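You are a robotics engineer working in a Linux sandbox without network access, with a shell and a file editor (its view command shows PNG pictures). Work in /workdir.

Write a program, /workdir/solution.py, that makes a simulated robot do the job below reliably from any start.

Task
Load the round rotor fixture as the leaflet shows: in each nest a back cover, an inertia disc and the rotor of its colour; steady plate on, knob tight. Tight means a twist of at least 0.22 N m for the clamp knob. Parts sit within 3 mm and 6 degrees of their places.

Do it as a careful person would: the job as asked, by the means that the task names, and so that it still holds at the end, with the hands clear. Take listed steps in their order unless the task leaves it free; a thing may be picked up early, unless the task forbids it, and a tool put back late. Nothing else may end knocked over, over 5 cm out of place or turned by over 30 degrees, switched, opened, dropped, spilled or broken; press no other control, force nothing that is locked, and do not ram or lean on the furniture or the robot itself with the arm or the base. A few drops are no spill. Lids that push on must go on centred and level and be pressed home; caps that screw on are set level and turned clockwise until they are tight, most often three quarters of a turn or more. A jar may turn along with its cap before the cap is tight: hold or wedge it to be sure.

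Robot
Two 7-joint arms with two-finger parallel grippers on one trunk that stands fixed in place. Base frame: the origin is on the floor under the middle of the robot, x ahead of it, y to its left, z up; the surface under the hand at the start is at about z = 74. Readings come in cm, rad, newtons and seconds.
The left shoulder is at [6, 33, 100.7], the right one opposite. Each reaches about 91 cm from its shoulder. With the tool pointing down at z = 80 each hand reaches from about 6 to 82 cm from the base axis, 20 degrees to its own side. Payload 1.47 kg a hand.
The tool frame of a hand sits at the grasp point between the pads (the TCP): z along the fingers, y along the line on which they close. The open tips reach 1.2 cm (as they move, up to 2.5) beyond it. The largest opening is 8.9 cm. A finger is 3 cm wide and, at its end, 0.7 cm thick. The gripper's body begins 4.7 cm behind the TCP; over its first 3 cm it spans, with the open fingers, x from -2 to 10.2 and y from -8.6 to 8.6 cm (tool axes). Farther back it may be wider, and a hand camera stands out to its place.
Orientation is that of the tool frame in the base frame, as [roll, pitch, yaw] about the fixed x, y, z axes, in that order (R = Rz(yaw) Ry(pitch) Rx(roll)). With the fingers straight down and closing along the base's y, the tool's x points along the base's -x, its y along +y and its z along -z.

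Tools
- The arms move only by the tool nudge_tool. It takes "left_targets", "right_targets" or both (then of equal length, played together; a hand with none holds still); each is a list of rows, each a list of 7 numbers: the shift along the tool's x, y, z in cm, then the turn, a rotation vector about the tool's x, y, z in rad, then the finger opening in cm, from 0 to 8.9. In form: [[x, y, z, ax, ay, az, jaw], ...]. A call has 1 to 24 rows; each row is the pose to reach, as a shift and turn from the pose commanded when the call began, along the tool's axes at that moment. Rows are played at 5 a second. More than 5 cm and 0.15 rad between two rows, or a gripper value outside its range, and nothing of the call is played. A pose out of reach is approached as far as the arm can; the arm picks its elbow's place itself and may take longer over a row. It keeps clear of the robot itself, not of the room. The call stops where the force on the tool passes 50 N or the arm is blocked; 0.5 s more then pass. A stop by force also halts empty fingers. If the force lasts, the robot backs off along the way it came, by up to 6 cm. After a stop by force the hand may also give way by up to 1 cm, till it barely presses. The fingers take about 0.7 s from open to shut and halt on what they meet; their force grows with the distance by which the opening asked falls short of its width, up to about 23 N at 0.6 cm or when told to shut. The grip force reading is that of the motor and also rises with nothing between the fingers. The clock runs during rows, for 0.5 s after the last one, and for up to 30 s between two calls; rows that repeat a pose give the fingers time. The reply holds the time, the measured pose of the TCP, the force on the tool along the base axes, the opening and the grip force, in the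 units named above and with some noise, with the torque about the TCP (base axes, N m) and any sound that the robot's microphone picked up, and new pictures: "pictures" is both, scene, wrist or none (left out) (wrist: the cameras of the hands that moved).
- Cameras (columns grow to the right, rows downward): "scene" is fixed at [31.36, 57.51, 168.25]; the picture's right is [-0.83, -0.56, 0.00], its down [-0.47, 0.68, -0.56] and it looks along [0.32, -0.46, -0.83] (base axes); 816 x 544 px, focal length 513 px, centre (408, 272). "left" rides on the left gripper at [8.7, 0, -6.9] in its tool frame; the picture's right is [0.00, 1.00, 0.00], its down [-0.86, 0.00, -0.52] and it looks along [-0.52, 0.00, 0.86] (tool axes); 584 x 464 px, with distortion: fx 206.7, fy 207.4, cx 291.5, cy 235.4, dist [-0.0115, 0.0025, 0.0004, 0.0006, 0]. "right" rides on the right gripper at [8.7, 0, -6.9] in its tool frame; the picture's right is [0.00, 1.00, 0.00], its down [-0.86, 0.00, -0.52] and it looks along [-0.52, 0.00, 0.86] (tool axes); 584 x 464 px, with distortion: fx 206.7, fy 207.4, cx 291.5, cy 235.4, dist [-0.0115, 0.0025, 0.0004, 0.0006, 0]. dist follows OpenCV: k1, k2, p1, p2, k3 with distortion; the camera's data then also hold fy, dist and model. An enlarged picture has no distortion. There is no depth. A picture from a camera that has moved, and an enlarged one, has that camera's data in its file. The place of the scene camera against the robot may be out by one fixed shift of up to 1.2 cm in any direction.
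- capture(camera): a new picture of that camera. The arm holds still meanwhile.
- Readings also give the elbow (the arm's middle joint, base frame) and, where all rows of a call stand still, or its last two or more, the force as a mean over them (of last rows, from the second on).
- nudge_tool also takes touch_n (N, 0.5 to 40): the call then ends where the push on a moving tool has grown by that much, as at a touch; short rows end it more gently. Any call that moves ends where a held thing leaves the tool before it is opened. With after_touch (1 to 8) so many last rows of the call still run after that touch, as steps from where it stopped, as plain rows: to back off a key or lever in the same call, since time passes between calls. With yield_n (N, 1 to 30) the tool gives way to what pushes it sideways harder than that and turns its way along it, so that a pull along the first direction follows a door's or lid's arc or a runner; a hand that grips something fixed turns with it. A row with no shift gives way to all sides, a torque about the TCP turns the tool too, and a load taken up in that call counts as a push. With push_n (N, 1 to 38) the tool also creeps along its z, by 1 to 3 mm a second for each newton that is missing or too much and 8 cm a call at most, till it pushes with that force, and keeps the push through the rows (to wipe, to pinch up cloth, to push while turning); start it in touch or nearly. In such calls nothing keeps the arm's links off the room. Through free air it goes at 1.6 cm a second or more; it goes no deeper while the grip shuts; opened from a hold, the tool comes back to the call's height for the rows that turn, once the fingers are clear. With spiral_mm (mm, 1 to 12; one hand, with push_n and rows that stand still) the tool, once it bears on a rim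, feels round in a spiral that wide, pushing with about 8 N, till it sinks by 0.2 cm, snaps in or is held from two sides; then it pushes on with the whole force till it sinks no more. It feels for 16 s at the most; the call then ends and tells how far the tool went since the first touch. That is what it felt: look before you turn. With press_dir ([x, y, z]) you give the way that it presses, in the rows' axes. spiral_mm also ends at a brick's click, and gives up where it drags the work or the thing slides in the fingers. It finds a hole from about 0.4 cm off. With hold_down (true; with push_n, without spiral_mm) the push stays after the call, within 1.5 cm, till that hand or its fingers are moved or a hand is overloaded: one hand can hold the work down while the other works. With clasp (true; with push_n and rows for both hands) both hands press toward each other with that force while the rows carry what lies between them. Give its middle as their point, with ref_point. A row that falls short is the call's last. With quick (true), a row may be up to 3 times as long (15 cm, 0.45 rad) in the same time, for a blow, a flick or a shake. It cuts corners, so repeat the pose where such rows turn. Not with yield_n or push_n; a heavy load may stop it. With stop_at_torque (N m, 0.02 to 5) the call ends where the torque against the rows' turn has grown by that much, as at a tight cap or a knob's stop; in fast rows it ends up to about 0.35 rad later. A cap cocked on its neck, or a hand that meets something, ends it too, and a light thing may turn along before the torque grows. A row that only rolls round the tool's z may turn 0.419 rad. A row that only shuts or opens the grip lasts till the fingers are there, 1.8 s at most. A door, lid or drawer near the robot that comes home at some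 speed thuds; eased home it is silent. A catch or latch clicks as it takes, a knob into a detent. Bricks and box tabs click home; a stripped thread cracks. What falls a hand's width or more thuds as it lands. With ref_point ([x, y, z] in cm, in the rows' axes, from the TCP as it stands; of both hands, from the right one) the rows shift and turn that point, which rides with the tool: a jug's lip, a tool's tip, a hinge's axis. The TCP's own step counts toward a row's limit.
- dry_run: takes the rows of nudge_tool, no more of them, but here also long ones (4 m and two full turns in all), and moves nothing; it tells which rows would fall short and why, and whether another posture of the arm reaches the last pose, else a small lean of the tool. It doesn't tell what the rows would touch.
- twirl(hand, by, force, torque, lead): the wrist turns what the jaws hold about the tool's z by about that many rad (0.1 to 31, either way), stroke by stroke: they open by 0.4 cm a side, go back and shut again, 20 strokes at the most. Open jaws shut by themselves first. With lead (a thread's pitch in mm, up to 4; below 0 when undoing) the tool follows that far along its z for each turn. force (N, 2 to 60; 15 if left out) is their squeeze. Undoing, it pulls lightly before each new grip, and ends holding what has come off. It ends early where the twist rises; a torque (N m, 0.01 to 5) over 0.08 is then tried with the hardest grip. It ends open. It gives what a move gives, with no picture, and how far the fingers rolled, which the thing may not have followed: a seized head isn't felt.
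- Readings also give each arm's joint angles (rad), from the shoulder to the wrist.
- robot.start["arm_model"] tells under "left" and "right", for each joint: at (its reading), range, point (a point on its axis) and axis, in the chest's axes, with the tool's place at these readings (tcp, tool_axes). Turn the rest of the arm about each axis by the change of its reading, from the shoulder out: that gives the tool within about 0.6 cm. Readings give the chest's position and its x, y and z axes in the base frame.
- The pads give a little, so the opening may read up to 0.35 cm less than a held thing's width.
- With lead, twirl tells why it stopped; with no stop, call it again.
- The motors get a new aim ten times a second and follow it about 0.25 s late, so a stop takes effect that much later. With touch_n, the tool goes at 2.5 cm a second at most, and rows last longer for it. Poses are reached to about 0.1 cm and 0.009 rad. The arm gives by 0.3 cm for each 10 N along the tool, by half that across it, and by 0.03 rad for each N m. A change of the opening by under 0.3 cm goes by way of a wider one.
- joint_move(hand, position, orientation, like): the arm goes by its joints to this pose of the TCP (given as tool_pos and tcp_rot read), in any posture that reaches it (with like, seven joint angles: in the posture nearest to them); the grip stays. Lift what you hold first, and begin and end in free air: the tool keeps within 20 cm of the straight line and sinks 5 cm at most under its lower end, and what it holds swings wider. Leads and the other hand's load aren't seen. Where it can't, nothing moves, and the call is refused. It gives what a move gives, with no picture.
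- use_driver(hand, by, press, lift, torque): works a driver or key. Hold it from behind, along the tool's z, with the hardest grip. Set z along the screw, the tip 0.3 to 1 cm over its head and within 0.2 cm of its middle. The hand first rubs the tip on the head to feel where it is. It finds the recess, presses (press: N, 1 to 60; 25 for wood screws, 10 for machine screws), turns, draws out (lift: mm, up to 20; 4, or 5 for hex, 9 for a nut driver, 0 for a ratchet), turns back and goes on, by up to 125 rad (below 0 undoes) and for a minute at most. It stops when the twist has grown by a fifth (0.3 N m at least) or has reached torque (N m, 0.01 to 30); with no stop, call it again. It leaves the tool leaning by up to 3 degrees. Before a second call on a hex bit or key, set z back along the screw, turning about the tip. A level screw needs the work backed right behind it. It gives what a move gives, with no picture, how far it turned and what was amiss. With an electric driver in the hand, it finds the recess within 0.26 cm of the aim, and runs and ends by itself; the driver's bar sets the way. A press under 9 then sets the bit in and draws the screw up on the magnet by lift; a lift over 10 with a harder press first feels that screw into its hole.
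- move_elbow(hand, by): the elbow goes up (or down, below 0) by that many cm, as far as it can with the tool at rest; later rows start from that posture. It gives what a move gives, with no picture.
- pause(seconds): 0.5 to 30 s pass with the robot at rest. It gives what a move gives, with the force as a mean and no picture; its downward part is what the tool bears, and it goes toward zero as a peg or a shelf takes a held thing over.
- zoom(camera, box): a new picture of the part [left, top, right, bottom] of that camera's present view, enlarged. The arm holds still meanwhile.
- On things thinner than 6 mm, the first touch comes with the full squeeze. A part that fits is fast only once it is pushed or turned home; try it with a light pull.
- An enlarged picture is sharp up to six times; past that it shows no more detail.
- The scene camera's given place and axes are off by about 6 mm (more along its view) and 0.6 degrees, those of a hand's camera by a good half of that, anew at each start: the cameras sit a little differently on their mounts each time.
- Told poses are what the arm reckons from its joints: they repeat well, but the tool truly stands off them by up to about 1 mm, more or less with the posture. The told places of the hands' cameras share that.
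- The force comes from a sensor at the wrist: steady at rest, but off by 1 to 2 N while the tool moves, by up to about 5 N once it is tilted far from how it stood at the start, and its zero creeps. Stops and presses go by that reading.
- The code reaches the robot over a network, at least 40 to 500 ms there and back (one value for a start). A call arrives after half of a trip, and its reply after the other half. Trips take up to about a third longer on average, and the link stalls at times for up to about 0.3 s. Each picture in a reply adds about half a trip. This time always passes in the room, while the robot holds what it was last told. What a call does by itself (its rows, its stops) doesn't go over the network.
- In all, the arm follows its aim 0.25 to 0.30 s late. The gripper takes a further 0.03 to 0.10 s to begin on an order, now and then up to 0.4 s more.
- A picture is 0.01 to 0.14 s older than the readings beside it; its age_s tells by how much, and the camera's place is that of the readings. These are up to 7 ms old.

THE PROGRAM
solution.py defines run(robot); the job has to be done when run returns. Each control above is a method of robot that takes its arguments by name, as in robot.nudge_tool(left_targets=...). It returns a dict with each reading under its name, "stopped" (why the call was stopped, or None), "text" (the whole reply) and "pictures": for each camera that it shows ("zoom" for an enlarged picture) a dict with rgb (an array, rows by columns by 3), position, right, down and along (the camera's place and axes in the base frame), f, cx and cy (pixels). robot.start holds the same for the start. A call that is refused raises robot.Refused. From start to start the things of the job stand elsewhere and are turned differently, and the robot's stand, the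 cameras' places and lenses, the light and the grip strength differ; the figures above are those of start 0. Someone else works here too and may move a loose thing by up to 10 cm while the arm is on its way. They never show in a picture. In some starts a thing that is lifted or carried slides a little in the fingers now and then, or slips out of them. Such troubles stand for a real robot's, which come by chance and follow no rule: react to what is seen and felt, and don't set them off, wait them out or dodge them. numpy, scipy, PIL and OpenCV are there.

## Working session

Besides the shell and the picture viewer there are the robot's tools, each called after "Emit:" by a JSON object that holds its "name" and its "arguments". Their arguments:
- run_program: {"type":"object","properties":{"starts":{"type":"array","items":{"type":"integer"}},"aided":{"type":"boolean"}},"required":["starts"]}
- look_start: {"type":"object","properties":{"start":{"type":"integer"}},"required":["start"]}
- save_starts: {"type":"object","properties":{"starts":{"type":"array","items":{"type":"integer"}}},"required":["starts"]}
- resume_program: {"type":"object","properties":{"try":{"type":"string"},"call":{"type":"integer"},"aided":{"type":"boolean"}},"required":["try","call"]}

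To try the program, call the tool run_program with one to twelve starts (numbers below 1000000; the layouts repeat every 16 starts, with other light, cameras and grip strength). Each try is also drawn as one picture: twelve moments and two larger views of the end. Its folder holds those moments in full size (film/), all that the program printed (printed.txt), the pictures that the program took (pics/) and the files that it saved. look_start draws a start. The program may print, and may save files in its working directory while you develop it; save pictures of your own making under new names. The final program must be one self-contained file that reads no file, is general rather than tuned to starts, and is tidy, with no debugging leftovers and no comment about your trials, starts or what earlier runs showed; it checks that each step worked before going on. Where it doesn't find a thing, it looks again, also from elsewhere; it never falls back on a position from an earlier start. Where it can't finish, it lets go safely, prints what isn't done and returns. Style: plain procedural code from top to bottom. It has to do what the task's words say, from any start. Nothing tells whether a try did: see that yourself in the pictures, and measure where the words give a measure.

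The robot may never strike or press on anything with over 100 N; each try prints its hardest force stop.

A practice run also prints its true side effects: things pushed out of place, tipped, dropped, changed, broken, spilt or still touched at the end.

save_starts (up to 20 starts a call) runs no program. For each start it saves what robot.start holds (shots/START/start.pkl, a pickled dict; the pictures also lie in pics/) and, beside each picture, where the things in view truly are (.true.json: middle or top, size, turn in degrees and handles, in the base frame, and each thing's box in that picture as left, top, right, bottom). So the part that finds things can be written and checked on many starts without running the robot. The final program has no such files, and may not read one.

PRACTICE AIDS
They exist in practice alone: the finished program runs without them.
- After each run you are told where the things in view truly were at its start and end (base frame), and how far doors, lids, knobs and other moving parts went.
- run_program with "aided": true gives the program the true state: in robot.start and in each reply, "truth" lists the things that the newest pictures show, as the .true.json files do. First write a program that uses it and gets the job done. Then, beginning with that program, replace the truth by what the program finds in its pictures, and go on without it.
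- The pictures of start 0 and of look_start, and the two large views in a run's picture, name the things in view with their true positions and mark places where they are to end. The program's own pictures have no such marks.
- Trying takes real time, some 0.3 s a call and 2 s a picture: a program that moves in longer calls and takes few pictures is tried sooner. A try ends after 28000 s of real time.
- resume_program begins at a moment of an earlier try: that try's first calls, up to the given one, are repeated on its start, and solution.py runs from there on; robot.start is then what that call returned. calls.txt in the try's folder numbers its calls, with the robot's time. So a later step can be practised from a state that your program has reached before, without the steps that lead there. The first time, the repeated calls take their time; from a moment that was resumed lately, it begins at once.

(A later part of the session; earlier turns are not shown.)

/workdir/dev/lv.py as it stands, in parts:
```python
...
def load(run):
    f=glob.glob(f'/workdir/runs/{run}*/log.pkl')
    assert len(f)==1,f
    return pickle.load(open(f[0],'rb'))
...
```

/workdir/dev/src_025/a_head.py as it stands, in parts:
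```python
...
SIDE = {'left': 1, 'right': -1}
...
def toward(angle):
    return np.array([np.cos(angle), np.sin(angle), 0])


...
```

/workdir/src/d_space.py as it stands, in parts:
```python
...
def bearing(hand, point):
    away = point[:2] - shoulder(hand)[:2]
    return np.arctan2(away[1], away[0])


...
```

```bash
cd /workdir; for s in 43 44 46 48 49 52; do echo "== $s"; awk '/dropped (yellow|red|blue)|truth yellow/{p=1} p' runs/028_start$s/trace.txt | grep -vE " go |seen|checkpoint" | sed -e 's/; the commanded pose is now the measured one//' | cut -c1-175 | head -${N:-16}; done
```

```text
== 43
579 NOTE truth yellow banded short rotor [63.2, -19.3, 80.8] yaw -93.0 tilt 0
588   #42 hunt yellow q 0.56 at [ 63.29 -19.27  74.49] off [-0. -0.  0.] [-0.  0.  0.] ERR [ 0.09  0.03 -0.06]
610 === plan yellow 0 right [ 63.196 -19.314  84.538   3.142  -0.      0.633] direct True cost -0.0 theta 0.00
630   #44 pick yellow q 0.89 at [ 63.28 -19.25  74.69] off [ 0.09  0.05 -0.01] [-0.001  0.    -0.   ] ERR [0.08 0.05 0.14]
636 gripped yellow right gap 1.19 err [ 0.015 -0.004 -0.003] [0.6, -0.8, -0.9]
640 STOP right None [65.153  0.472 93.702  3.145 -0.     0.52 ] [-0.263 -3.072  1.368 -0.003  0.003  0.021] [0.4, -0.6, -3.9] [3.065, -1.204, -1.6, 0.951, -1.251, 1.761, 0.356
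655 lower yellow 0 [0.02 0.04 0.02] [0.6, -0.3, -3.0] 1.19
655 set down yellow [ 63.31  -19.25   84.52    3.145   0.      0.63 ] True
657 === plan yellow 0 right [ 63.293 -19.189  84.553   3.141  -0.002   0.636] direct True cost 0.0 theta 0.00
661   #45 pick yellow q 0.97 at [ 63.35 -19.17  74.7 ] off [ 0.04 -0.01 -0.01] [ 0.     0.001 -0.   ] ERR [0.04 0.03 0.15]
667 gripped yellow right gap 1.19 err [ 0.041 -0.007 -0.043] [0.6, 0.0, -0.6]
671 STOP right None [65.116  0.534 93.652  3.138  0.003  0.521] [-0.266 -3.174  1.448 -0.004 -0.002  0.02 ] [1.4, -0.4, -3.4] [3.063, -1.189, -1.627, 0.958, -1.23, 1.749, 0.35
686 lower yellow 0 [-0.05  0.08  0.04] [0.6, -0.5, -2.7] 1.19
686 set down yellow [ 63.38  -19.2    84.48    3.138   0.002   0.634] True
689 === plan yellow 0 right [ 63.336 -19.157  84.583   3.143   0.      0.637] direct True cost 0.0 theta 0.00
693   #46 pick yellow q 0.95 at [ 63.27 -19.18  74.73] off [-0.07  0.   -0.01] [-0.001  0.001 -0.   ] ERR [0.08 0.02 0.18]
== 44
331 NOTE dropped yellow share 0.83 at [66.  -1.5 85.3] fixture [58.5  0.5 76.6]
335 NOTE truth yellow banded short rotor [61.1, 6.1, 78.0] yaw 175.0 tilt 90
344   #32 hunt yellow q 0.84 at [60.53 -0.06 77.92] off [0. 0. 0.] [ 0.  0. -0.] ERR [-0.1   0.07 -0.27]
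377   #33 pick yellow q 0.74 at [60.59 -0.17 77.93] off [ 0.03 -0.06 -0.11] [-0.001 -0.     0.   ] ERR [-0.05 -0.04 -0.27]
382   #34 pick yellow q 0.75 at [60.64 -0.17 77.93] off [ 0.04 -0.11 -0.11] [0.004 0.001 0.   ] ERR [ 0.03 -0.05 -0.27]
382 === plan yellow 0 left [61.239 10.152 79.98   3.258 -0.639 -1.717] direct True cost 4.5 theta 0.96
397   #35 pick yellow q 0.74 at [60.61 -0.22 77.93] off [-0.01  0.02 -0.04] [ 0.001  0.    -0.   ] ERR [ 0.01 -0.09 -0.26]
402 gripped yellow left gap 1.2 err [-0.006  0.031 -0.007] [0.3, 0.2, -0.5]
412 STOP left stopped in row 11 (left hand): the held thing left the tool [65.709  2.784 94.138  3.144  0.959  1.315] [-0.079 -0.004  2.422  0.029 -0.004  0.017] [0.0, 0.1, -1
415 NOTE truth yellow banded short rotor [81.3, 61.5, 75.0] yaw -90.0 tilt 90
482   #38 hunt yellow q 0.51 at [53.66 -6.05 79.84] off [0. 0. 0.] [ 0. -0.  0.] ERR [-21.47 -66.55   4.84]
773   #46 hunt yellow q 0.75 at [74.77 60.87 75.51] off [0. 0. 0.] [-0.  0.  0.] ERR [-0.28 -0.38  0.3 ]
810 NOTE FAILED yellow not found in one whole search
810 === plan red 1 right [ 67.492 -26.978  84.459   3.142   0.      0.261] direct True cost -1.2 theta 0.00
846   #48 pick red q 0.97 at [ 67.44 -26.98  74.61] off [-0.05  0.   -0.  ] [-0.  0. -0.] ERR [0.04 0.02 0.06]
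852 gripped red right gap 1.2 err [-0.005 -0.054  0.002] [0.1, 0.6, 0.4]
== 46
323 NOTE dropped yellow share 0.76 at [64.6 -4.3 85.3] fixture [58.4  0.6 76.7]
326 NOTE truth yellow banded short rotor [60.1, -5.3, 78.0] yaw 178.0 tilt 90
336   #29 hunt yellow q 0.68 at [ 59.96 -11.5   77.99] off [0. 0. 0.] [ 0.  0. -0.] ERR [0.17 0.03 0.25]
362   #30 hunt yellow q 0.84 at [ 59.59 -13.1   80.36] off [0. 0. 0.] [ 0.  0. -0.] ERR [-0.28 -1.58  1.9 ]
400   #31 pick yellow q 0.79 at [ 59.92 -11.56  77.87] off [2.37 0.18 1.73] [ 0.006 -0.053 -0.   ] ERR [ 0.03 -0.02 -0.26]
406   #32 pick yellow q 0.82 at [ 59.99 -11.58  77.87] off [2.39 0.11 1.72] [ 0.011 -0.086 -0.   ] ERR [ 0.09 -0.04 -0.05]
406   #30 hunt yellow q 0.82 at [ 60.04 -11.83  78.44] off [ 0.  0. -0.] [-0. -0.  0.] ERR [ 0.12 -0.29  0.2 ]
406 NOTE truth yellow banded short rotor [60.1, -5.3, 78.0] yaw 178.0 tilt 90
420   #33 hunt yellow q 0.84 at [ 60.   -11.65  79.01] off [ 0. -0. -0.] [-0. -0. -0.] ERR [ 0.11 -0.13  0.4 ]
444   #34 pick yellow q 0.88 at [ 59.91 -11.59  77.82] off [1.04 0.58 0.17] [ 0.036 -0.068 -0.001] ERR [ 0.04 -0.05 -0.32]
449   #35 pick yellow q 0.90 at [ 60.01 -11.63  77.79] off [1.11 0.5  0.14] [ 0.037 -0.085 -0.002] ERR [ 0.11 -0.08 -0.25]
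449 NOTE truth yellow banded short rotor [60.1, -5.3, 78.0] yaw 178.0 tilt 90
462   #36 hunt yellow q 0.87 at [ 60.02 -11.63  78.69] off [0. 0. 0.] [-0.  0. -0.] ERR [ 0.12 -0.11  0.13]
483   #37 pick yellow q 0.82 at [ 59.92 -11.59  77.67] off [1.02 0.1  0.12] [ 0.009 -0.117 -0.001] ERR [ 0.08 -0.05 -0.16]
489   #38 pick yellow q 0.75 at [ 59.95 -11.6   78.69] off [0.   0.07 0.03] [ 0.005 -0.     0.   ] ERR [ 0.08 -0.08  0.13]
489 NOTE FAILED yellow no hand can take a part up
== 48
467 NOTE dropped red share 0.92 at [54.1  4.  85.3] fixture [58.5  0.5 76.5]
472 NOTE truth red banded short rotor [54.0, 61.5, 75.0] yaw 90.0 tilt 90
804   #48 hunt red q 0.85 at [47.84 59.95 76.04] off [ 0.  0. -0.] [-0. -0. -0.] ERR [-0.01 -0.67  0.4 ]
842   #49 pick red q 0.87 at [47.81 61.59 74.9 ] off [1.24 1.54 0.32] [ 0.145 -0.103 -0.008] ERR [ 0.06  0.02 -0.17]
848   #50 pick red q 0.82 at [47.78 61.38 74.93] off [1.19 1.34 0.27] [ 0.125 -0.098 -0.006] ERR [ 0.03 -0.05 -0.16]
848 === plan red 1 left [57.745 61.546 77.131  3.113  0.381 -0.021] direct False cost 20.4 theta 1.20
855   #51 pick red q 0.85 at [47.78 61.51 74.87] off [ 0.02 -0.08 -0.03] [-0.009 -0.01   0.   ] ERR [ 0.03  0.   -0.13]
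860 gripped red left gap 1.16 err [ 0.024  0.007 -0.049] [-0.2, -1.1, -0.6]
882 lower red 0 [-0.018 -0.062 -0.013] [-0.1, -0.5, -2.7] 1.16
882 set down red [53.178 49.832 77.623  3.14   0.369  0.523] True
884 === plan red 1 left [54.149 48.764 77.721  2.526 -0.52  -2.281] direct True cost 6.8 theta 0.96
894   #52 pick red NOT FOUND
894 NOTE truth red banded short rotor [49.9, 48.0, 75.4] yaw 120.0 tilt 90
== 49
500 NOTE dropped yellow share 0.73 at [ 66.7 -10.9  85.3] fixture [58.5 -4.5 76.6]
505 NOTE truth yellow banded short rotor [61.8, -11.8, 78.0] yaw 40.0 tilt 89
516   #35 hunt yellow q 0.68 at [ 65.65 -16.63  78.04] off [ 0.  0. -0.] [-0.  0.  0.] ERR [-0.01  0.08  0.04]
516   #35 hunt yellow q 0.62 at [ 66.28 -15.92  81.52] off [ 0. -0.  0.] [-0. -0. -0.] ERR [0.4  0.29 1.78]
516   #35 hunt yellow q 0.56 at [54.22 -2.42 76.59] off [0. 0. 0.] [ 0. -0. -0.] ERR [-3.76  4.44 -1.22]
516   #35 hunt yellow q 0.51 at [54.35 -2.5  80.1 ] off [0. 0. 0.] [-0.  0.  0.] ERR [-3.58  4.59  0.76]
540   #36 hunt yellow q 0.81 at [ 65.48 -16.73  78.25] off [0. 0. 0.] [ 0. -0.  0.] ERR [ 0.04  0.13 -0.08]
575   #37 pick yellow q 0.87 at [ 65.57 -16.69  78.25] off [ 0.04 -0.09 -0.02] [-0.036 -0.014  0.   ] ERR [-0.06  0.03 -0.08]
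581   #38 pick yellow q 0.84 at [ 65.59 -16.69  77.81] off [ 0.46  0.06 -0.  ] [-0.018 -0.055  0.   ] ERR [-0.05  0.05 -0.25]
581   #36 hunt yellow q 0.69 at [ 66.38 -15.06  75.54] off [0. 0. 0.] [ 0.  0. -0.] ERR [ 0.58  1.53 -2.21]
581   #36 hunt yellow q 0.66 at [ 65.11 -17.97  79.84] off [ 0. -0.  0.] [-0.  0. -0.] ERR [-0.44 -1.17  1.84]
581 === plan yellow 0 right [ 61.501 -11.777  79.539   2.949  -0.907   2.391] direct False cost 26.6 theta 2.54
590   #39 pick yellow q 0.88 at [ 65.5  -16.71  78.25] off [-0.02  0.06  0.03] [0.012 0.005 0.   ] ERR [-0.07  0.07 -0.09]
596 gripped yellow right gap 2.81 err [0.027 0.01  0.016] [0.3, -0.3, -0.3]
599 NOTE truth yellow banded short rotor [61.7, -11.9, 82.7] yaw 38.0 tilt 90
613   #40 hunt yellow q 0.82 at [ 64.55 -14.8   77.73] off [0. 0. 0.] [-0.  0. -0.] ERR [ 0.02  0.17 -0.45]
== 52
361 NOTE dropped yellow share 0.77 at [66.  -4.  85.3] fixture [58.5  0.5 76.6]
364 NOTE truth yellow banded short rotor [60.7, -5.2, 78.0] yaw 6.0 tilt 90
373   #33 hunt yellow q 0.66 at [ 61.43 -11.41  77.75] off [0. 0. 0.] [-0. -0. -0.] ERR [ 0.03 -0.   -0.16]
409   #34 hunt yellow q 0.76 at [ 61.28 -11.71  78.52] off [0. 0. 0.] [ 0.  0. -0.] ERR [-0.07 -0.3   0.28]
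445   #35 pick yellow q 0.78 at [ 61.36 -11.43  77.58] off [0.9  0.26 0.3 ] [ 0.032 -0.074 -0.001] ERR [ 0.01 -0.02 -0.16]
451   #36 pick yellow q 0.76 at [ 61.43 -11.39  77.8 ] off [0.73 0.11 0.33] [ 0.021 -0.066 -0.001] ERR [ 0.04  0.01 -0.01]
451   #34 hunt yellow q 0.71 at [62.05 -9.52 75.45] off [0. 0. 0.] [-0. -0.  0.] ERR [ 0.59  1.88 -2.55]
451   #34 hunt yellow q 0.53 at [61.54 -7.05 74.85] off [0. 0. 0.] [-0. -0. -0.] ERR [-1.09 -1.16  2.76]
451   #34 hunt yellow q 0.53 at [58.99 -0.11 74.46] off [-0.  0.  0.] [-0.  0.  0.] ERR [-2.31  2.63  2.18]
451 NOTE truth yellow banded short rotor [60.7, -5.2, 78.0] yaw 6.0 tilt 90
463   #37 hunt yellow q 0.84 at [ 61.37 -11.46  78.63] off [ 0.  0. -0.] [-0.  0.  0.] ERR [ 0.   -0.06  0.11]
482   #38 pick yellow q 0.74 at [ 61.49 -11.43  78.63] off [-0.04 -0.12  0.01] [-0.013  0.004 -0.   ] ERR [ 0.04 -0.05  0.11]
488   #39 pick yellow q 0.76 at [ 61.37 -11.44  78.05] off [ 0.55 -0.17  0.07] [-0.024 -0.08   0.001] ERR [ 0.   -0.02  0.05]
488 NOTE truth yellow banded short rotor [60.7, -5.2, 78.0] yaw 6.0 tilt 90
501   #40 hunt yellow q 0.84 at [ 61.38 -11.34  77.97] off [0. 0. 0.] [-0.  0. -0.] ERR [ 0.    0.06 -0.29]
528   #41 pick yellow q 0.84 at [ 61.4  -11.38  77.63] off [ 0.35 -0.02 -0.03] [ 0.    -0.084 -0.   ] ERR [ 0.03  0.02 -0.11]
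```

```bash
cd /workdir; python3 - <<'E'
import sys; sys.path.insert(0,'dev')
from lv import *
L=load('028_start43')
J=[j for j in L['joints'] if j[0]=='right']
last=None
for k,(h,p,q) in enumerate(J[:75]):
    if last is None or abs(np.array(q)-last).max()>0.25: print(k,p.round(2),np.round(q,2)); last=np.array(q)
import glob
A=[]
for f in sorted(glob.glob('/workdir/runs/02[68]_*/log.pkl')):
    L=pickle.load(open(f,'rb')); Q=np.array([q for h,p,q in L['joints']]); print(f[14:25],Q.min(0).round(1),Q.max(0).round(1))
S=pickle.load(open('/workdir/shots/0/start.pkl','rb')); print([j['range'] for j in S['arm_model']['right']['joints']] if 'joints' in S['arm_model']['right'] else S['arm_model']['right'])
E
grep -E " go right|STOP|NOTE" runs/028_start43/trace.txt | sed -n 1,200p | cut -c1-150 | awk '$1>380 && $1<640' | grep -v truth
```

```text
0 [ 45.47 -26.19 118.32   3.14   0.    -0.19] [ 0.4  -0.19 -0.2   1.62 -0.04  1.72  0.39]
1 [ 48.97 -32.04 118.01   3.14   0.    -1.58] [ 0.23 -0.1  -0.19  1.53 -0.01  1.7   1.61]
2 [60.1  -9.53 97.68  3.14  0.3  -1.44] [ 0.42  0.36 -0.14  1.58  0.38  1.18  1.59]
3 [53.48  0.61 97.57  3.14 -0.3  -0.14] [ 0.68  0.22  0.01  1.81 -0.28  0.93  0.98]
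4 [57.83 -5.55 97.6   3.15 -0.3   1.36] [ 0.26  0.26  0.16  1.76  0.25  0.97 -1.07]
5 [57.17  0.58 97.56  3.14  0.    2.76] [ 0.35  0.52  0.33  1.34 -0.17  1.31 -2.08]
6 [ 33.93 -43.99 105.94   3.14  -0.     0.  ] [-0.26 -0.62 -0.09  2.33 -0.05  1.43 -0.32]
8 [ 42.74   7.82 102.45   3.14   0.6    2.96] [ 0.5   0.09  0.56  1.91 -0.72  1.06 -1.57]
9 [42.83  7.72 81.69  3.14  0.6   2.96] [ 0.58  0.44  0.45  2.06 -1.17  0.81 -1.09]
14 [39.1   6.28 80.23  3.12 -0.97  2.11] [-0.49  0.98  1.12  2.17  0.24  0.54 -1.89]
20 [37.04  9.65 85.59  3.14  0.61  2.1 ] [ 0.73  0.65  0.55  1.57 -0.76  1.51 -0.59]
25 [37.84  8.16 80.15  3.14 -0.97 -0.52] [ 1.26  0.61 -0.    1.89 -1.03  1.22  2.46]
30 [ 33.98 -43.9  106.12   3.14   0.     0.  ] [ 1.05 -1.15 -0.76  2.24 -0.71  1.83  0.45]
32 [ 63.2  -19.16  93.33   3.14   0.     0.5 ] [ 2.5  -0.88 -1.82  1.52 -0.86  1.41  0.23]
37 [64.81 -2.52 95.23  3.14  0.    0.52] [ 3.07 -1.2  -1.6   0.95 -1.25  1.76  0.38]
38 [ 63.23 -19.09  92.83   3.14   0.     0.51] [ 2.48 -1.22 -1.48  1.49 -1.22  1.68  0.35]
47 [ 58.57 -16.85  98.71   3.14  -0.3   -0.46] [ 2.3  -0.86 -1.46  1.83 -1.16  1.45  1.49]
49 [ 49.04 -31.99 118.04   3.14  -0.01  -1.57] [ 1.82 -0.66 -1.13  1.47 -0.63  1.92  2.12]
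51 [ 63.1  -19.32  93.23   3.14   0.     0.63] [ 2.47 -1.2  -1.5   1.49 -1.2   1.67  0.22]
56 [64.89 -2.6  95.07  3.14  0.    0.54] [ 3.06 -1.2  -1.6   0.95 -1.25  1.76  0.36]
57 [ 63.18 -19.27  92.89   3.15  -0.     0.63] [ 2.47 -1.22 -1.48  1.5  -1.23  1.68  0.24]
69 [64.85 -2.64 95.1   3.13  0.    0.54] [ 3.06 -1.19 -1.63  0.96 -1.23  1.75  0.36]
70 [ 63.29 -19.13  92.78   3.14   0.     0.63] [ 2.48 -1.23 -1.47  1.48 -1.24  1.7   0.24]
026_start32 [-0.9 -0.7 -0.2  0.7 -0.8  0.5 -2.7] [0.6 1.2 1.1 2.8 0.4 1.7 2.5]
026_start33 [-2.3 -0.8 -0.3  0.7 -1.   0.4 -2. ] [0.6 1.3 2.4 2.7 0.9 1.7 2.1]
026_start34 [-0.8 -0.7 -0.3  0.7 -0.8  0.4 -2.1] [0.6 1.2 0.9 2.6 0.4 1.7 2.8]
026_start35 [-0.6 -0.7 -0.4  0.8 -0.4  0.5 -2. ] [0.9 0.9 0.6 2.6 0.3 1.7 2.6]
026_start36 [-0.9 -0.7 -0.2  0.8 -0.6  0.4 -2. ] [0.7 1.  0.9 2.8 0.4 1.7 2.5]
026_start37 [-0.2 -1.  -1.6  0.8 -0.6  0.4 -2.2] [2.5 1.  0.6 2.8 0.6 1.8 2.7]
026_start38 [-0.8 -0.7 -0.5  0.8 -0.8  0.3 -2.2] [0.9 1.2 0.8 2.6 0.5 1.7 2.7]
026_start39 [-0.6 -1.  -0.7  0.7 -0.6  0.4 -2.2] [1.2 1.2 0.7 2.6 0.6 1.7 2.8]
026_start40 [-2.7 -1.3 -0.2  0.7 -0.6  0.7 -2. ] [0.7 1.2 2.3 2.4 1.2 2.  2.6]
026_start41 [-0.3 -0.6 -0.3  0.9 -0.6  0.4 -2.1] [0.7 1.1 0.8 2.8 0.4 1.7 2.6]
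028_start42 [-0.8 -0.8 -2.5  0.7 -1.2  0.5 -3. ] [1.9 1.4 0.9 2.8 1.5 2.3 2.7]
028_start43 [-2.4 -1.7 -2.1  0.7 -1.6  0.3 -2.6] [3.1 1.  2.6 2.7 0.8 1.9 2.8]
028_start44 [-2.4 -1.3 -1.3  0.8 -1.   0.5 -2.2] [2.6 1.7 2.7 2.5 1.1 1.9 2.8]
028_start45 [-2.6 -1.  -0.8  0.8 -1.   0.5 -2.3] [1.1 1.  2.7 2.6 1.5 1.7 2.5]
028_start46 [-0.2 -0.8 -0.7  0.7 -0.9  0.3 -2.2] [1.1 1.2 0.4 2.6 0.5 1.7 2.6]
028_start47 [-2.7 -1.  -0.2  0.9 -0.5  0.4 -2.7] [0.8 1.1 2.7 2.6 1.3 2.1 2.6]
028_start48 [-2.1 -1.1 -1.5  0.9 -1.5  0.5 -2.2] [2.5 1.6 2.5 2.8 0.5 2.4 2.8]
028_start49 [-1.7 -1.  -1.   0.8 -1.1  0.4 -2.3] [0.8 1.1 1.6 2.9 0.7 1.8 2.8]
028_start50 [-2.5 -1.4 -0.2  0.6 -1.4  0.5 -2. ] [0.6 1.1 2.2 2.6 1.3 2.  2.7]
028_start51 [-2.5 -1.1 -0.2  0.7 -1.2  0.4 -2.1] [0.6 1.3 2.6 2.5 1.  1.9 2.8]
028_start52 [-1.8 -0.7 -0.5  0.7 -1.1  0.5 -2.3] [0.9 1.1 2.  2.8 0.9 1.9 2.4]
028_start53 [-0.3 -0.8 -0.6  0.8 -0.4  0.4 -2.1] [0.9 1.  0.5 2.8 0.4 1.7 2.4]
{'at': [1.22697, -0.46932, -0.48136, 1.78408, -0.21468, 1.775, -2.39581], 'range': [[-3.05433, 3.05433], [-2.02458, 2.05949], [-3.05433, 3.05433], [-0.05236, 3.15905], [-3.05433, 3.05433], [-1.65806, 3.10669], [-3.05433, 3.05433]], 'point': [[6.0, -33.0, 0.0], [6.0, -33.0, 0.0], [1.53, -45.48, 26.13], [5.22, -42.39, 28.24], [29.83, -21.87, 42.61], [29.83, -21.87, 42.61], [35.41, -16.7, 32.91]], 'axis': [[0.0, 0.0, 1.0], [-0.9415, 0.337, 0.0], [-0.1525, -0.4259, 0.8919], [-0.6953, 0.6875, 0.2094], [0.7187, 0.665, 0.2031], [-0.6793, 0.7339, 0.0009], [-0.0004, 0.0009, -1.0]], 'slides': [False, False, False, False, False, False, False], 'tcp': [35.4, -16.69, 17.93], 'tool_axes': [[-1.0, -0.0011, 0.0004], [-0.0011, 1.0, 0.0009], [-0.0004, 0.0009, -1.0]]}
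399 STOP left stopped in row 8 (left hand): the held thing left the tool; the commanded pose is now the measured one [50.488 -4.456 84.278  3.143 -0.0
432 STOP left stopped in row 15 (left hand): the held thing left the tool; the commanded pose is now the measured one [52.85  -5.085 84.351  3.141  0.
464 STOP left stopped in row 14 (left hand): the held thing left the tool; the commanded pose is now the measured one [55.208 -5.713 82.74   3.14   0.
512 go right [ 63.165 -19.172  93.238   3.141  -0.      0.507] via [ 34. -44. 106.] [ 49. -32. 106.] [ 63. -19. 106.]
524 go right [65.161  0.561 93.723  3.138 -0.     0.522] via [ 63. -19.  95.] [64. -9. 95.] [65.  1. 95.]
527 STOP right None [65.161  0.561 93.723  3.138 -0.     0.522] [-0.351 -3.081  1.507  0.     0.002 -0.   ] [0.4, -0.4, -3.4] [3.067, -1.201, -1.602, 
527 go right [ 63.28  -19.1    92.84    3.138   0.      0.506] via [65. -3. 95.] [ 64. -11.  95.] [ 63. -19.  95.]
584 go right [ 58.576 -16.859  98.716   3.142  -0.3    -0.467] via [ 63. -19.  99.] [ 61. -18.  99.] [ 59. -17.  99.]
606 go right [ 49.    -32.    118.      3.142   0.     -1.571] via [ 59. -17. 118.] [ 54. -24. 118.] [ 49. -32. 118.]
624 go right [ 63.196 -19.314  93.238   3.142  -0.      0.633] via [ 49. -32. 118.] [ 56. -26. 118.] [ 63. -19. 115.]
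637 go right [65.153  0.472 93.702  3.145 -0.     0.52 ] via [ 63. -19.  95.] [64. -9. 95.] [65.  0. 95.]
```

```bash
cd /workdir; grep -B32 "FAILED yellow" runs/028_start43/trace.txt | sed -e 's/; the commanded pose is now the measured one//' | grep -v "seen\|checkpoint" | cut -c1-250; grep -c "joint move" runs/028*/trace.txt | tr '\n' ' '
```

```text
938 === plan yellow 0 right [ 63.446 -19.2    84.81    3.139   0.004   0.375] direct True cost -0.0 theta 0.00
940 go right [ 63.446 -19.2    93.517   3.139   0.004   0.375] via [ 63. -19.  94.] [ 63. -19.  94.] [ 63. -19.  94.]
942   #54 pick yellow q 0.94 at [ 63.4  -19.2   74.95] off [-0.01  0.05 -0.01] [0.001 0.002 0.   ] ERR [0.23 0.03 0.4 ]
948 gripped yellow right gap 1.19 err [-0.05  -0.048  0.009] [-0.5, -0.8, -0.5]
949 go right [65.091  0.461 93.634  3.143 -0.001  0.525] via [ 63. -19.  95.] [64. -9. 95.] [65.  0. 95.]
953 STOP right None [65.091  0.461 93.634  3.143 -0.001  0.525] [-0.281 -2.961  1.516  0.002 -0.001 -0.019] [0.0, -0.7, -3.1] [3.056, -1.204, -1.597, 0.963, -1.25, 1.752, 0.398]
953 go right [ 63.42  -19.2    93.02    3.142   0.005   0.377] via [65. -2. 95.] [ 64. -11.  95.] [ 63. -19.  95.]
968 lower yellow 0 [0.04 0.04 0.11] [0.3, -0.9, -2.3] 1.19
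968 set down yellow [ 63.42  -19.2    84.72    3.142   0.005   0.377] True
971 === plan yellow 0 right [ 63.492 -19.128  84.911   3.138   0.006   0.375] direct True cost -0.0 theta 0.00
972 go right [ 63.492 -19.128  93.62    3.138   0.006   0.375] via [ 63. -19.  94.] [ 63. -19.  94.] [ 63. -19.  94.]
974   #55 pick yellow q 0.80 at [ 63.46 -19.17  75.06] off [ 0.01  0.   -0.01] [0.002 0.001 0.   ] ERR [0.19 0.05 0.51]
982 gripped yellow right gap 1.19 err [-0.006 -0.013  0.007] [-0.1, -1.2, 1.8]
983 go right [65.129  0.496 93.652  3.142  0.     0.523] via [ 64. -19.  95.] [64. -9. 95.] [65.  0. 95.]
986 STOP right stopped in row 11 (right hand): the held thing left the tool [65.129  0.496 93.652  3.142  0.     0.523] [-0.189 -3.116  1.458  0.003  0.005 -0.022] [0.0, -1.2, -0.4] [3.07, -1.196, -1.621, 0.939, -1.23, 1.754, 0.389]
989 STOP right None [ 64.94   -2.62  101.378   3.145   0.005   0.501] [ 0.     0.    -6.278  0.     0.     0.   ] [0.0, -0.9, -0.7] [3.07, -1.196, -1.621, 0.939, -1.23, 1.754, 0.389]
989 NOTE truth yellow banded short rotor [63.3, -4.8, 78.0] yaw 30.0 tilt 90
994 go right [59.578 -1.398 98.716  3.142 -0.3   -0.224] via [65. -3. 99.] [62. -2. 99.] [60. -1. 99.]
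995 STOP right None [59.578 -1.398 98.716  3.142 -0.3   -0.224] [ 5.362 -1.222 -3.616  0.004  0.305  0.725] [0.0, -1.1, -0.5] [3.07, -1.196, -1.621, 0.939, -1.23, 1.754, 0.389]
996 go right [ 49.    -32.    118.      3.142   0.     -1.571] via [ 65.  -3. 102.] [ 57. -17. 118.] [ 49. -32. 118.]
997 STOP right None [ 49.    -32.    118.      3.142   0.     -1.571] [ 15.94   29.38  -22.9     0.004   0.005   2.072] [-0.1, -0.9, -0.6] [3.07, -1.196, -1.621, 0.939, -1.23, 1.754, 0.389]
998 go right [ 34.    -44.    106.      3.142   0.      0.   ] via [ 65.  -3. 102.] [ 49. -23. 106.] [ 34. -44. 106.]
999 STOP right None [ 34.    -44.    106.      3.142   0.      0.   ] [ 30.94   41.38  -10.9     0.004   0.005   0.501] [-0.4, -1.2, -0.6] [3.07, -1.196, -1.621, 0.939, -1.23, 1.754, 0.389]
1000 STOP right None [64.94  -2.62  99.1    3.145  0.005  0.501] [ 0. -0. -4.  0.  0.  0.] [-0.2, -1.2, -0.4] [3.07, -1.196, -1.621, 0.939, -1.23, 1.754, 0.389]
1000 go right [ 34.    -44.    106.      3.142   0.      0.   ] via [ 65.  -3. 102.] [ 49. -23. 106.] [ 34. -44. 106.]
1001 STOP right None [ 34.    -44.    106.      3.142   0.      0.   ] [ 30.94   41.38  -10.9     0.004   0.005   0.501] [-0.3, -1.2, -0.6] [3.07, -1.196, -1.621, 0.939, -1.23, 1.754, 0.389]
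1001 STOP right None [64.94  -2.62  99.1    3.145  0.005  0.501] [ 0. -0. -4.  0.  0.  0.] [-0.2, -1.3, -0.5] [3.07, -1.196, -1.621, 0.939, -1.23, 1.754, 0.389]
1001 go right [ 34.    -44.    106.      3.142   0.      0.   ] via [ 65.  -3. 102.] [ 49. -23. 106.] [ 34. -44. 106.]
1002 STOP right None [ 34.    -44.    106.      3.142   0.      0.   ] [ 30.94   41.38  -10.9     0.004   0.005   0.501] [-0.3, -1.1, -0.7] [3.07, -1.196, -1.621, 0.939, -1.23, 1.754, 0.389]
1003 STOP right None [64.94  -2.62  99.1    3.145  0.005  0.501] [ 0. -0. -4.  0.  0.  0.] [-0.2, -1.2, -0.6] [3.07, -1.196, -1.621, 0.939, -1.23, 1.754, 0.389]
1004 STOP right None [ 64.94   -2.62  101.5     3.145   0.005   0.501] [ 0.   0.  -6.4  0.   0.   0. ] [-0.2, -1.2, -0.6] [3.07, -1.196, -1.621, 0.939, -1.23, 1.754, 0.389]
1004 NOTE FAILED yellow the right hand finds no way out
runs/028_start42/trace.txt:0 runs/028_start43/trace.txt:1 runs/028_start44/trace.txt:0 runs/028_start45/trace.txt:0 runs/028_start46/trace.txt:0 runs/028_start47/trace.txt:0 runs/028_start48/trace.txt:0 runs/028_start49/trace.txt:0 runs/028_start50/trace.txt:0 runs/028_start51/trace.txt:0 runs/028_start52/trace.txt:0 runs/028_start53/trace.txt:0 
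```

```bash
cd /workdir; awk '/dropped blue/{p=1} p' runs/028_start52/trace.txt | grep -vE " go |seen|checkpoint|hunt" | sed -e 's/; the commanded pose is now the measured one//' | cut -c1-175 | head -20; python3 dev/lv.py 028_start52 35 49 50 51
```

```text
593 NOTE dropped blue share 0.87 at [55.6 -7.6 83.8] fixture [58.5  0.5 76.6]
597 NOTE truth blue banded short rotor [58.3, -13.5, 76.3] yaw 2.0 tilt 74
632   #48 pick blue q 0.84 at [ 59.22 -19.42  74.68] off [-0.18 -0.06  0.17] [ 0.002 -0.048 -0.   ] ERR [ 0.11 -0.03  0.31]
637   #49 pick blue q 0.77 at [ 59.16 -19.47  74.61] off [-0.14  0.01  0.11] [-0.001 -0.008  0.   ] ERR [ 0.04 -0.01  0.  ]
637 NOTE truth blue banded short rotor [58.3, -13.5, 76.3] yaw 2.0 tilt 74
781   #54 pick blue q 0.88 at [ 59.2  -19.38  74.57] off [-0.11 -0.04  0.08] [ 0.009 -0.039 -0.   ] ERR [ 0.11 -0.04  0.34]
786   #55 pick blue q 0.76 at [ 59.13 -19.46  74.53] off [-0.11  0.04 -0.  ] [0.007 0.016 0.   ] ERR [ 0.03 -0.01 -0.03]
786 === plan blue 2 right [ 58.095 -12.491  79.907   3.043  -0.947   1.766] direct False cost 27.7 theta 2.18
794   #56 pick blue q 0.86 at [ 59.12 -19.46  74.72] off [-0.11  0.15 -0.01] [0.023 0.044 0.001] ERR [ 0.02 -0.02  0.2 ]
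798 gripped blue right gap 1.12 err [-0.004  0.004  0.009] [0.7, 0.3, 0.4]
799 STOP right stopped in row 4 (right hand): the held thing left the tool [ 57.99  -12.316  84.218   3.048  -0.898   1.762] [ 0.08   0.096 -2.328 -0.001 -0.001  0.002] [0.6, 
802 NOTE truth blue banded short rotor [59.7, -13.2, 76.3] yaw 34.0 tilt 73
930   #61 pick blue q 0.85 at [ 60.78 -18.97  74.46] off [-0.03  0.04  0.11] [ 0.001 -0.036 -0.   ] ERR [0.04 0.03 0.26]
935   #62 pick blue q 0.83 at [ 60.71 -19.03  74.39] off [0.03 0.11 0.04] [ 0.012 -0.002 -0.   ] ERR [-0.02  0.04 -0.02]
935 NOTE truth blue banded short rotor [59.7, -13.2, 76.3] yaw 34.0 tilt 73
1069   #67 pick blue q 0.79 at [ 60.75 -19.01  74.36] off [ 0.    0.05 -0.02] [ 0.005 -0.001 -0.   ] ERR [-0.01  0.04 -0.02]
1074   #68 pick blue q 0.78 at [ 60.73 -19.01  74.36] off [ 0.01  0.07 -0.02] [ 0.008 -0.001 -0.   ] ERR [-0.01  0.04 -0.02]
1074 NOTE FAILED blue no hand can take a part up
1074 === plan plate 0 right [ 35.73  -24.679  77.479   3.142   0.      0.645] direct True cost -0.3 theta 0.00
1081   #69 pick plate q 0.76 at [ 35.77 -24.65  74.01] off [ 0.02  0.04 -0.02] [-0.     0.    -0.001] ERR [1.37 1.05 0.01]
```

```bash
cd /workdir; python3 - <<'E'
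import sys; sys.path.insert(0,'dev')
from lv import *
def el(h,p,q):
    d=np.sin(q[1])*toward(q[0]-bearing(h,p))*29; return d[0],-d[1]*-SIDE[h]
rows=[]
for f in sorted(glob.glob('/workdir/runs/02[68]_*/log.pkl')):
    L=pickle.load(open(f,'rb'))
    for hand in ('left','right'):
        J=[j for j in L['joints'] if j[0]==hand]
        for (h,p,q),(h2,p2,q2) in zip(J,J[1:]):
            mir=lambda q: q[1]<0 and abs(q[0])>1.6
            a,b=el(h,p,q),el(h,p2,q2)
            if a[0]<0<b[0] or (mir(q2) and not mir(q)):
                rows.append((a[1],q2[1]<0,f[14:25],h,p.round(1),p2.round(1),np.round(q[:3],1),np.round(q2[:3],1)))
rows.sort(key=lambda r:r[0])
lat=np.array([r[0] for r in rows]); fl=np.array([r[1] for r in rows])
for lo in range(-15,30,3): m=(lat>=lo)&(lat<lo+3); print(lo,m.sum(),fl[m].sum())
for r in rows:
    if r[1]: print('%.0f'%r[0],*r[2:])
E
```

```text
-15 8 6
-12 5 2
-9 11 5
-6 13 1
-3 73 0
0 46 5
3 8 2
6 12 0
9 10 1
12 12 4
15 13 1
18 9 3
21 3 0
24 8 7
27 4 3
-26 028_start50 right [ 45.5 -23.1  98.7   3.1  -0.3  -0.5] [ 50.3 -25.8  82.2   3.1   0.   -0.3] [-1.1 -1.2  1.1] [-1.6 -0.9  1.7]
-23 028_start50 right [54.4 -4.8 98.7  3.1 -0.3 -0.2] [ 48.9 -32.  118.    3.1   0.   -1.6] [-1.3 -1.   1.5] [-1.8 -0.7  1.1]
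-23 028_start50 right [ 58.9 -14.2  98.6   3.1  -0.3  -0.4] [ 59.  -20.2  91.1   3.1  -0.2  -0.2] [-1.5 -1.   1.5] [-1.7 -0.9  1.6]
-23 028_start50 right [ 46.3 -19.2  85.9   3.1  -0.2  -0.1] [ 50.2 -23.6  85.9   3.1  -0.2   1.5] [-1.2 -0.9  1.5] [-1.7 -0.4  1.7]
-22 026_start40 right [ 46.4 -26.4  80.6   3.1   0.   -0.4] [63.4 -4.4 95.4  3.1  0.   1.1] [-1.5 -0.8  1.7] [-2.1 -0.9  2.1]
-21 028_start50 right [56.2  7.1 98.5  3.1 -0.3 -0.1] [59.4 14.1 81.4  3.1 -0.   0.8] [-1.5 -1.1  1.6] [-2.1 -1.3  2. ]
-21 026_start40 right [ 45.9 -10.6  80.    3.1   0.    0.6] [64.2  3.2 85.8  3.1 -0.   0.5] [-1.4 -0.9  1.8] [-2.1 -1.2  2. ]
-21 028_start50 right [ 34.  -44.  106.    3.1   0.    0. ] [ 70.8 -30.   93.1   3.1  -0.    0. ] [-1.5 -0.9  0.7] [-2.5 -1.   1.9]
-20 028_start44 left [ 34.   44.  105.9   3.1  -0.   -0. ] [ 52.1  12.  114.    3.1  -0.   -1.6] [ 1.2 -1.3 -0.8] [ 2.6 -0.8 -1.3]
-20 028_start50 right [ 59.3 -21.3  98.6   3.1  -0.3  -0.5] [ 64.  -24.   82.4   3.1  -0.    0.1] [-1.6 -0.8  1.5] [-2.2 -0.9  2.1]
-20 028_start44 left [ 34.   44.  106.    3.1   0.    0. ] [ 55.   20.  105.    3.1  -0.5   0.5] [ 1.2 -1.3 -0.8] [ 1.8 -0.4 -1.2]
-20 028_start50 right [ 33.8 -44.  105.8   3.1  -0.   -0. ] [ 71.5 -24.1  93.3   3.1  -0.2   0.6] [-1.4 -0.9  0.7] [-2.3 -0.9  2. ]
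-18 026_start40 right [ 34.  -44.1 105.8   3.1  -0.    0. ] [ 71.8 -24.   93.3   3.1  -0.2  -0.3] [-1.4 -0.8  0.6] [-2.2 -1.   1.9]
-16 026_start40 right [ 34.2 -44.2 106.    3.1   0.    0. ] [ 46.  -10.6  81.4   3.1   0.    0.6] [-1.3 -0.8  0.6] [-1.4 -0.9  1.7]
-16 028_start50 right [ 42.  -39.5  80.    3.1  -0.   -0.1] [ 42.  -39.6  77.    3.1  -0.   -0.1] [-1.7 -0.6  1.6] [-1.9 -0.6  1.8]
-15 028_start50 right [ 42.  -39.6  80.    3.1  -0.   -0.1] [ 46.1 -36.7  80.    3.1   0.   -0.1] [-1.7 -0.6  1.6] [-1.8 -0.6  1.7]
-14 028_start50 right [ 34.  -44.  106.    3.1   0.   -0. ] [58.4 15.6 81.3  3.1  0.  -0.8] [-1.2 -0.8  0.5] [-2.1 -1.4  1.9]
-13 026_start37 left [ 34.   44.  106.    3.1   0.   -0. ] [ 52.   12.  114.    3.1   0.   -1.6] [ 0.9 -1.  -0.8] [ 2.5 -0.5 -1.6]
-13 028_start45 right [ 37.  -16.6  80.5   3.1   0.   -0.3] [37.9 -9.8 80.5  3.1  0.  -0.1] [-0.9 -0.5  1.5] [-1.1 -0.5  1.7]
-13 028_start45 right [ 37.1 -16.6  79.8   3.1   0.   -0.3] [ 37.  -16.5  77.6   3.1   0.   -0.3] [-1.  -0.5  1.5] [-1.1 -0.4  1.7]
-12 026_start40 right [ 34.  -44.  106.    3.1  -0.    0. ] [51.7 14.2 81.5  3.1  0.   1.5] [-1.1 -0.7  0.5] [-1.8 -1.   2.2]
-12 028_start47 right [50.4 -2.8 84.1  3.1 -0.2  0.5] [50.4 -2.8 79.4  3.1 -0.2  0.5] [-1.5 -0.5  2.1] [-1.7 -0.6  2.3]
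-11 028_start50 right [ 34.  -44.  106.    3.1  -0.    0. ] [57.7 15.1 81.5  3.1  0.   0.2] [-1.  -0.7  0.4] [-2.  -1.2  2.2]
-9 028_start47 right [ 53.6 -22.6  87.7   3.1  -0.2  -0.2] [ 56.8 -27.4  87.7   3.1  -0.2   1.4] [-1.6 -0.3  1.8] [-2.3 -0.3  2.3]
-9 028_start47 right [54.4 -7.5 94.   3.1 -0.2  0.1] [ 58.2 -10.8  94.    3.1  -0.2   1.7] [-1.6 -0.4  2. ] [-2.2 -0.4  2.4]
-8 028_start47 right [47.7 -3.1 89.9  3.1 -0.2  0.2] [52.4 -5.7 93.8  3.1 -0.2  1.8] [-1.3 -0.3  1.9] [-1.9 -0.3  2.2]
-8 028_start43 left [ 34.   44.  106.1   3.1   0.    0. ] [ 51.4 -17.3 106.    3.1   0.6  -3. ] [-2.4  0.9  2.5] [-1.7 -0.6  2.6]
-6 028_start47 right [ 49.  -32.  118.    3.1   0.   -1.6] [47.7 -3.1 89.9  3.1 -0.2  0.2] [-1.2 -0.2  1.1] [-1.3 -0.3  1.9]
-6 028_start47 right [41.2 -1.3 80.3  3.1 -0.2  1. ] [41.3 -1.2 78.   3.1 -0.2  1. ] [-1.6 -0.3  2.3] [-1.7 -0.4  2.4]
-5 028_start47 right [41.3 -1.3 83.1  3.1 -0.2  1. ] [43.1  1.9 84.2  3.1  0.6  1. ] [-1.5 -0.2  2.2] [-1.8 -0.9  2.4]
1 028_start47 right [ 41.8 -25.2  79.7   3.1   0.    0.9] [ 41.7 -25.2  77.5   3.1   0.    0.9] [-1.7  0.   1.9] [-1.8 -0.2  2. ]
1 028_start51 right [ 52.9 -15.6  98.6   3.1  -0.3  -0.4] [ 59.6 -14.1  85.7   3.1  -0.2  -0.1] [-2.   0.1  2.5] [-2.3 -0.4  2.6]
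2 028_start47 right [50.  -8.8 98.7  3.1 -0.3 -0.3] [47.8 -4.  89.   3.1 -0.2  0.2] [-1.7  0.1  2.3] [-1.7 -0.2  2.3]
2 028_start45 right [ 49.  -32.1 118.    3.1  -0.   -1.6] [ 61.3   1.7 107.3   3.3  -0.5   1.2] [-2.5  0.1  2.5] [-2.3 -0.5  2.5]
3 028_start47 right [ 41.7 -25.2  80.4   3.1   0.    0.9] [ 51.  -24.5  83.    3.1   0.    1. ] [-1.6  0.1  1.8] [-1.9 -0.4  2. ]
5 028_start51 right [ 53.  -15.8  98.6   3.1  -0.3  -0.4] [ 58.2 -18.2  82.4   3.1  -0.    0. ] [-1.4  0.2  1.9] [-2.1 -0.6  2.2]
5 028_start47 right [ 49.  -32.  118.1   3.1   0.   -1.6] [ 57.8 -30.4  82.4   3.1   0.    0.2] [-1.9  0.2  2.1] [-2.3 -0.5  2.3]
11 028_start43 right [ 45.6 -56.5 102.4   3.1  -0.2  -1. ] [ 45.6 -56.6  87.    3.1  -0.2  -1. ] [ 0.7 -0.4 -1. ] [ 1.1 -0.2 -1.6]
12 028_start43 right [ 36.6 -14.6  98.7   3.1  -0.3  -0.3] [ 47.4 -23.3  82.4   3.1   0.    0.4] [ 1.3 -0.6 -0.5] [ 2.  -0.5 -1.8]
13 028_start43 right [ 47.2 -60.1  80.3   2.9   0.    0.1] [ 53.4 -19.9  82.3   3.1   0.    0. ] [ 1.6 -0.6 -2.1] [ 2.3 -0.7 -2. ]
13 028_start43 right [ 47.3 -60.   80.9   2.9   0.    0.1] [ 47.3 -60.1  77.3   2.9   0.    0.1] [ 1.6 -0.6 -2. ] [ 1.7 -0.6 -2.1]
14 028_start49 left [33.9 44.1 78.1  3.1 -0.4  2.1] [34.  44.1 77.   3.1 -0.4  2.1] [-1.6 -0.5  1.5] [-1.7 -0.5  1.6]
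18 028_start47 right [ 33.9 -43.9 106.    3.1   0.   -0. ] [ 67.9 -24.8  93.1   3.1  -0.   -0.6] [-2.6  0.8  2.5] [-2.5 -0.7  2.4]
20 028_start43 right [ 49.1 -23.3  98.7   3.1  -0.3  -0.6] [ 52.  -35.8  82.3   3.1   0.    0.6] [ 1.8 -0.8 -1.1] [ 1.8 -1.3 -1.5]
21 028_start49 left [33.3 43.3 98.4  3.1 -0.4  0.8] [33.9 44.1 80.4  3.1 -0.4  2.1] [-0.6 -1.   0.3] [-1.5 -0.6  1.4]
21 028_start45 right [ 34.  -44.  106.    3.1  -0.    0. ] [ 66.6 -13.4  93.3   3.1  -0.2   0.6] [-2.4  0.9  2.4] [-2.1 -0.7  2.2]
24 028_start43 right [ 37.9 -36.1  81.6   3.1   0.   -1.6] [ 38.  -35.   82.8   3.1  -0.6  -1.6] [ 1.3 -1.  -1.4] [ 1.7 -0.5 -1.4]
25 028_start48 right [ 34.  -43.9 105.9   3.1  -0.    0. ] [ 52.  -12.  114.    3.1  -0.    1.6] [ 1.  -1.1 -0.8] [ 2.5 -0.6 -1.5]
26 028_start43 right [ 34.2 -44.1 106.    3.1   0.   -0. ] [ 42.  -16.1  82.5   3.1   0.    0.4] [ 1.  -1.1 -0.8] [ 2.  -0.3 -1.6]
26 028_start43 right [ 34.1 -43.9 106.1   3.1   0.    0. ] [ 63.2 -19.2  93.3   3.1   0.    0.5] [ 1.  -1.1 -0.8] [ 2.5 -0.9 -1.8]
27 028_start43 right [ 35.2 -35.9  98.7   3.1  -0.3  -0.9] [ 49.  -32.  118.    3.1   0.   -1.6] [ 1.3 -1.2 -0.7] [ 1.6 -0.5 -1.2]
27 028_start43 right [ 39.1 -42.4  83.2   3.1   0.2  -0.5] [ 39.1 -42.3  79.6   3.1   0.2  -0.5] [ 1.3 -1.2 -1.4] [ 1.3 -1.2 -1.5]
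27 028_start43 right [ 39.2 -42.4  82.1   3.1   0.2  -0.5] [ 38.6 -39.8  82.2   2.3  -0.4  -0.1] [ 1.3 -1.2 -1.5] [ 1.9 -0.6 -1.6]
27 028_start43 right [ 39.2 -42.3  85.5   3.1   0.2  -0.5] [ 39.1 -42.3  83.1   3.1   0.2  -0.5] [ 1.3 -1.2 -1.4] [ 1.3 -1.2 -1.4]
28 028_start43 right [ 34.  -44.  106.1   3.1   0.    0. ] [ 62.  -24.9  93.2   3.1   0.    0.1] [ 1.2 -1.3 -0.8] [ 2.3 -1.  -1.7]
28 028_start43 right [ 35.8 -46.3  80.4   3.1   0.2  -0.6] [ 35.8 -46.4  76.9   3.1   0.2  -0.6] [ 1.1 -1.3 -1.5] [ 1.2 -1.3 -1.6]
```

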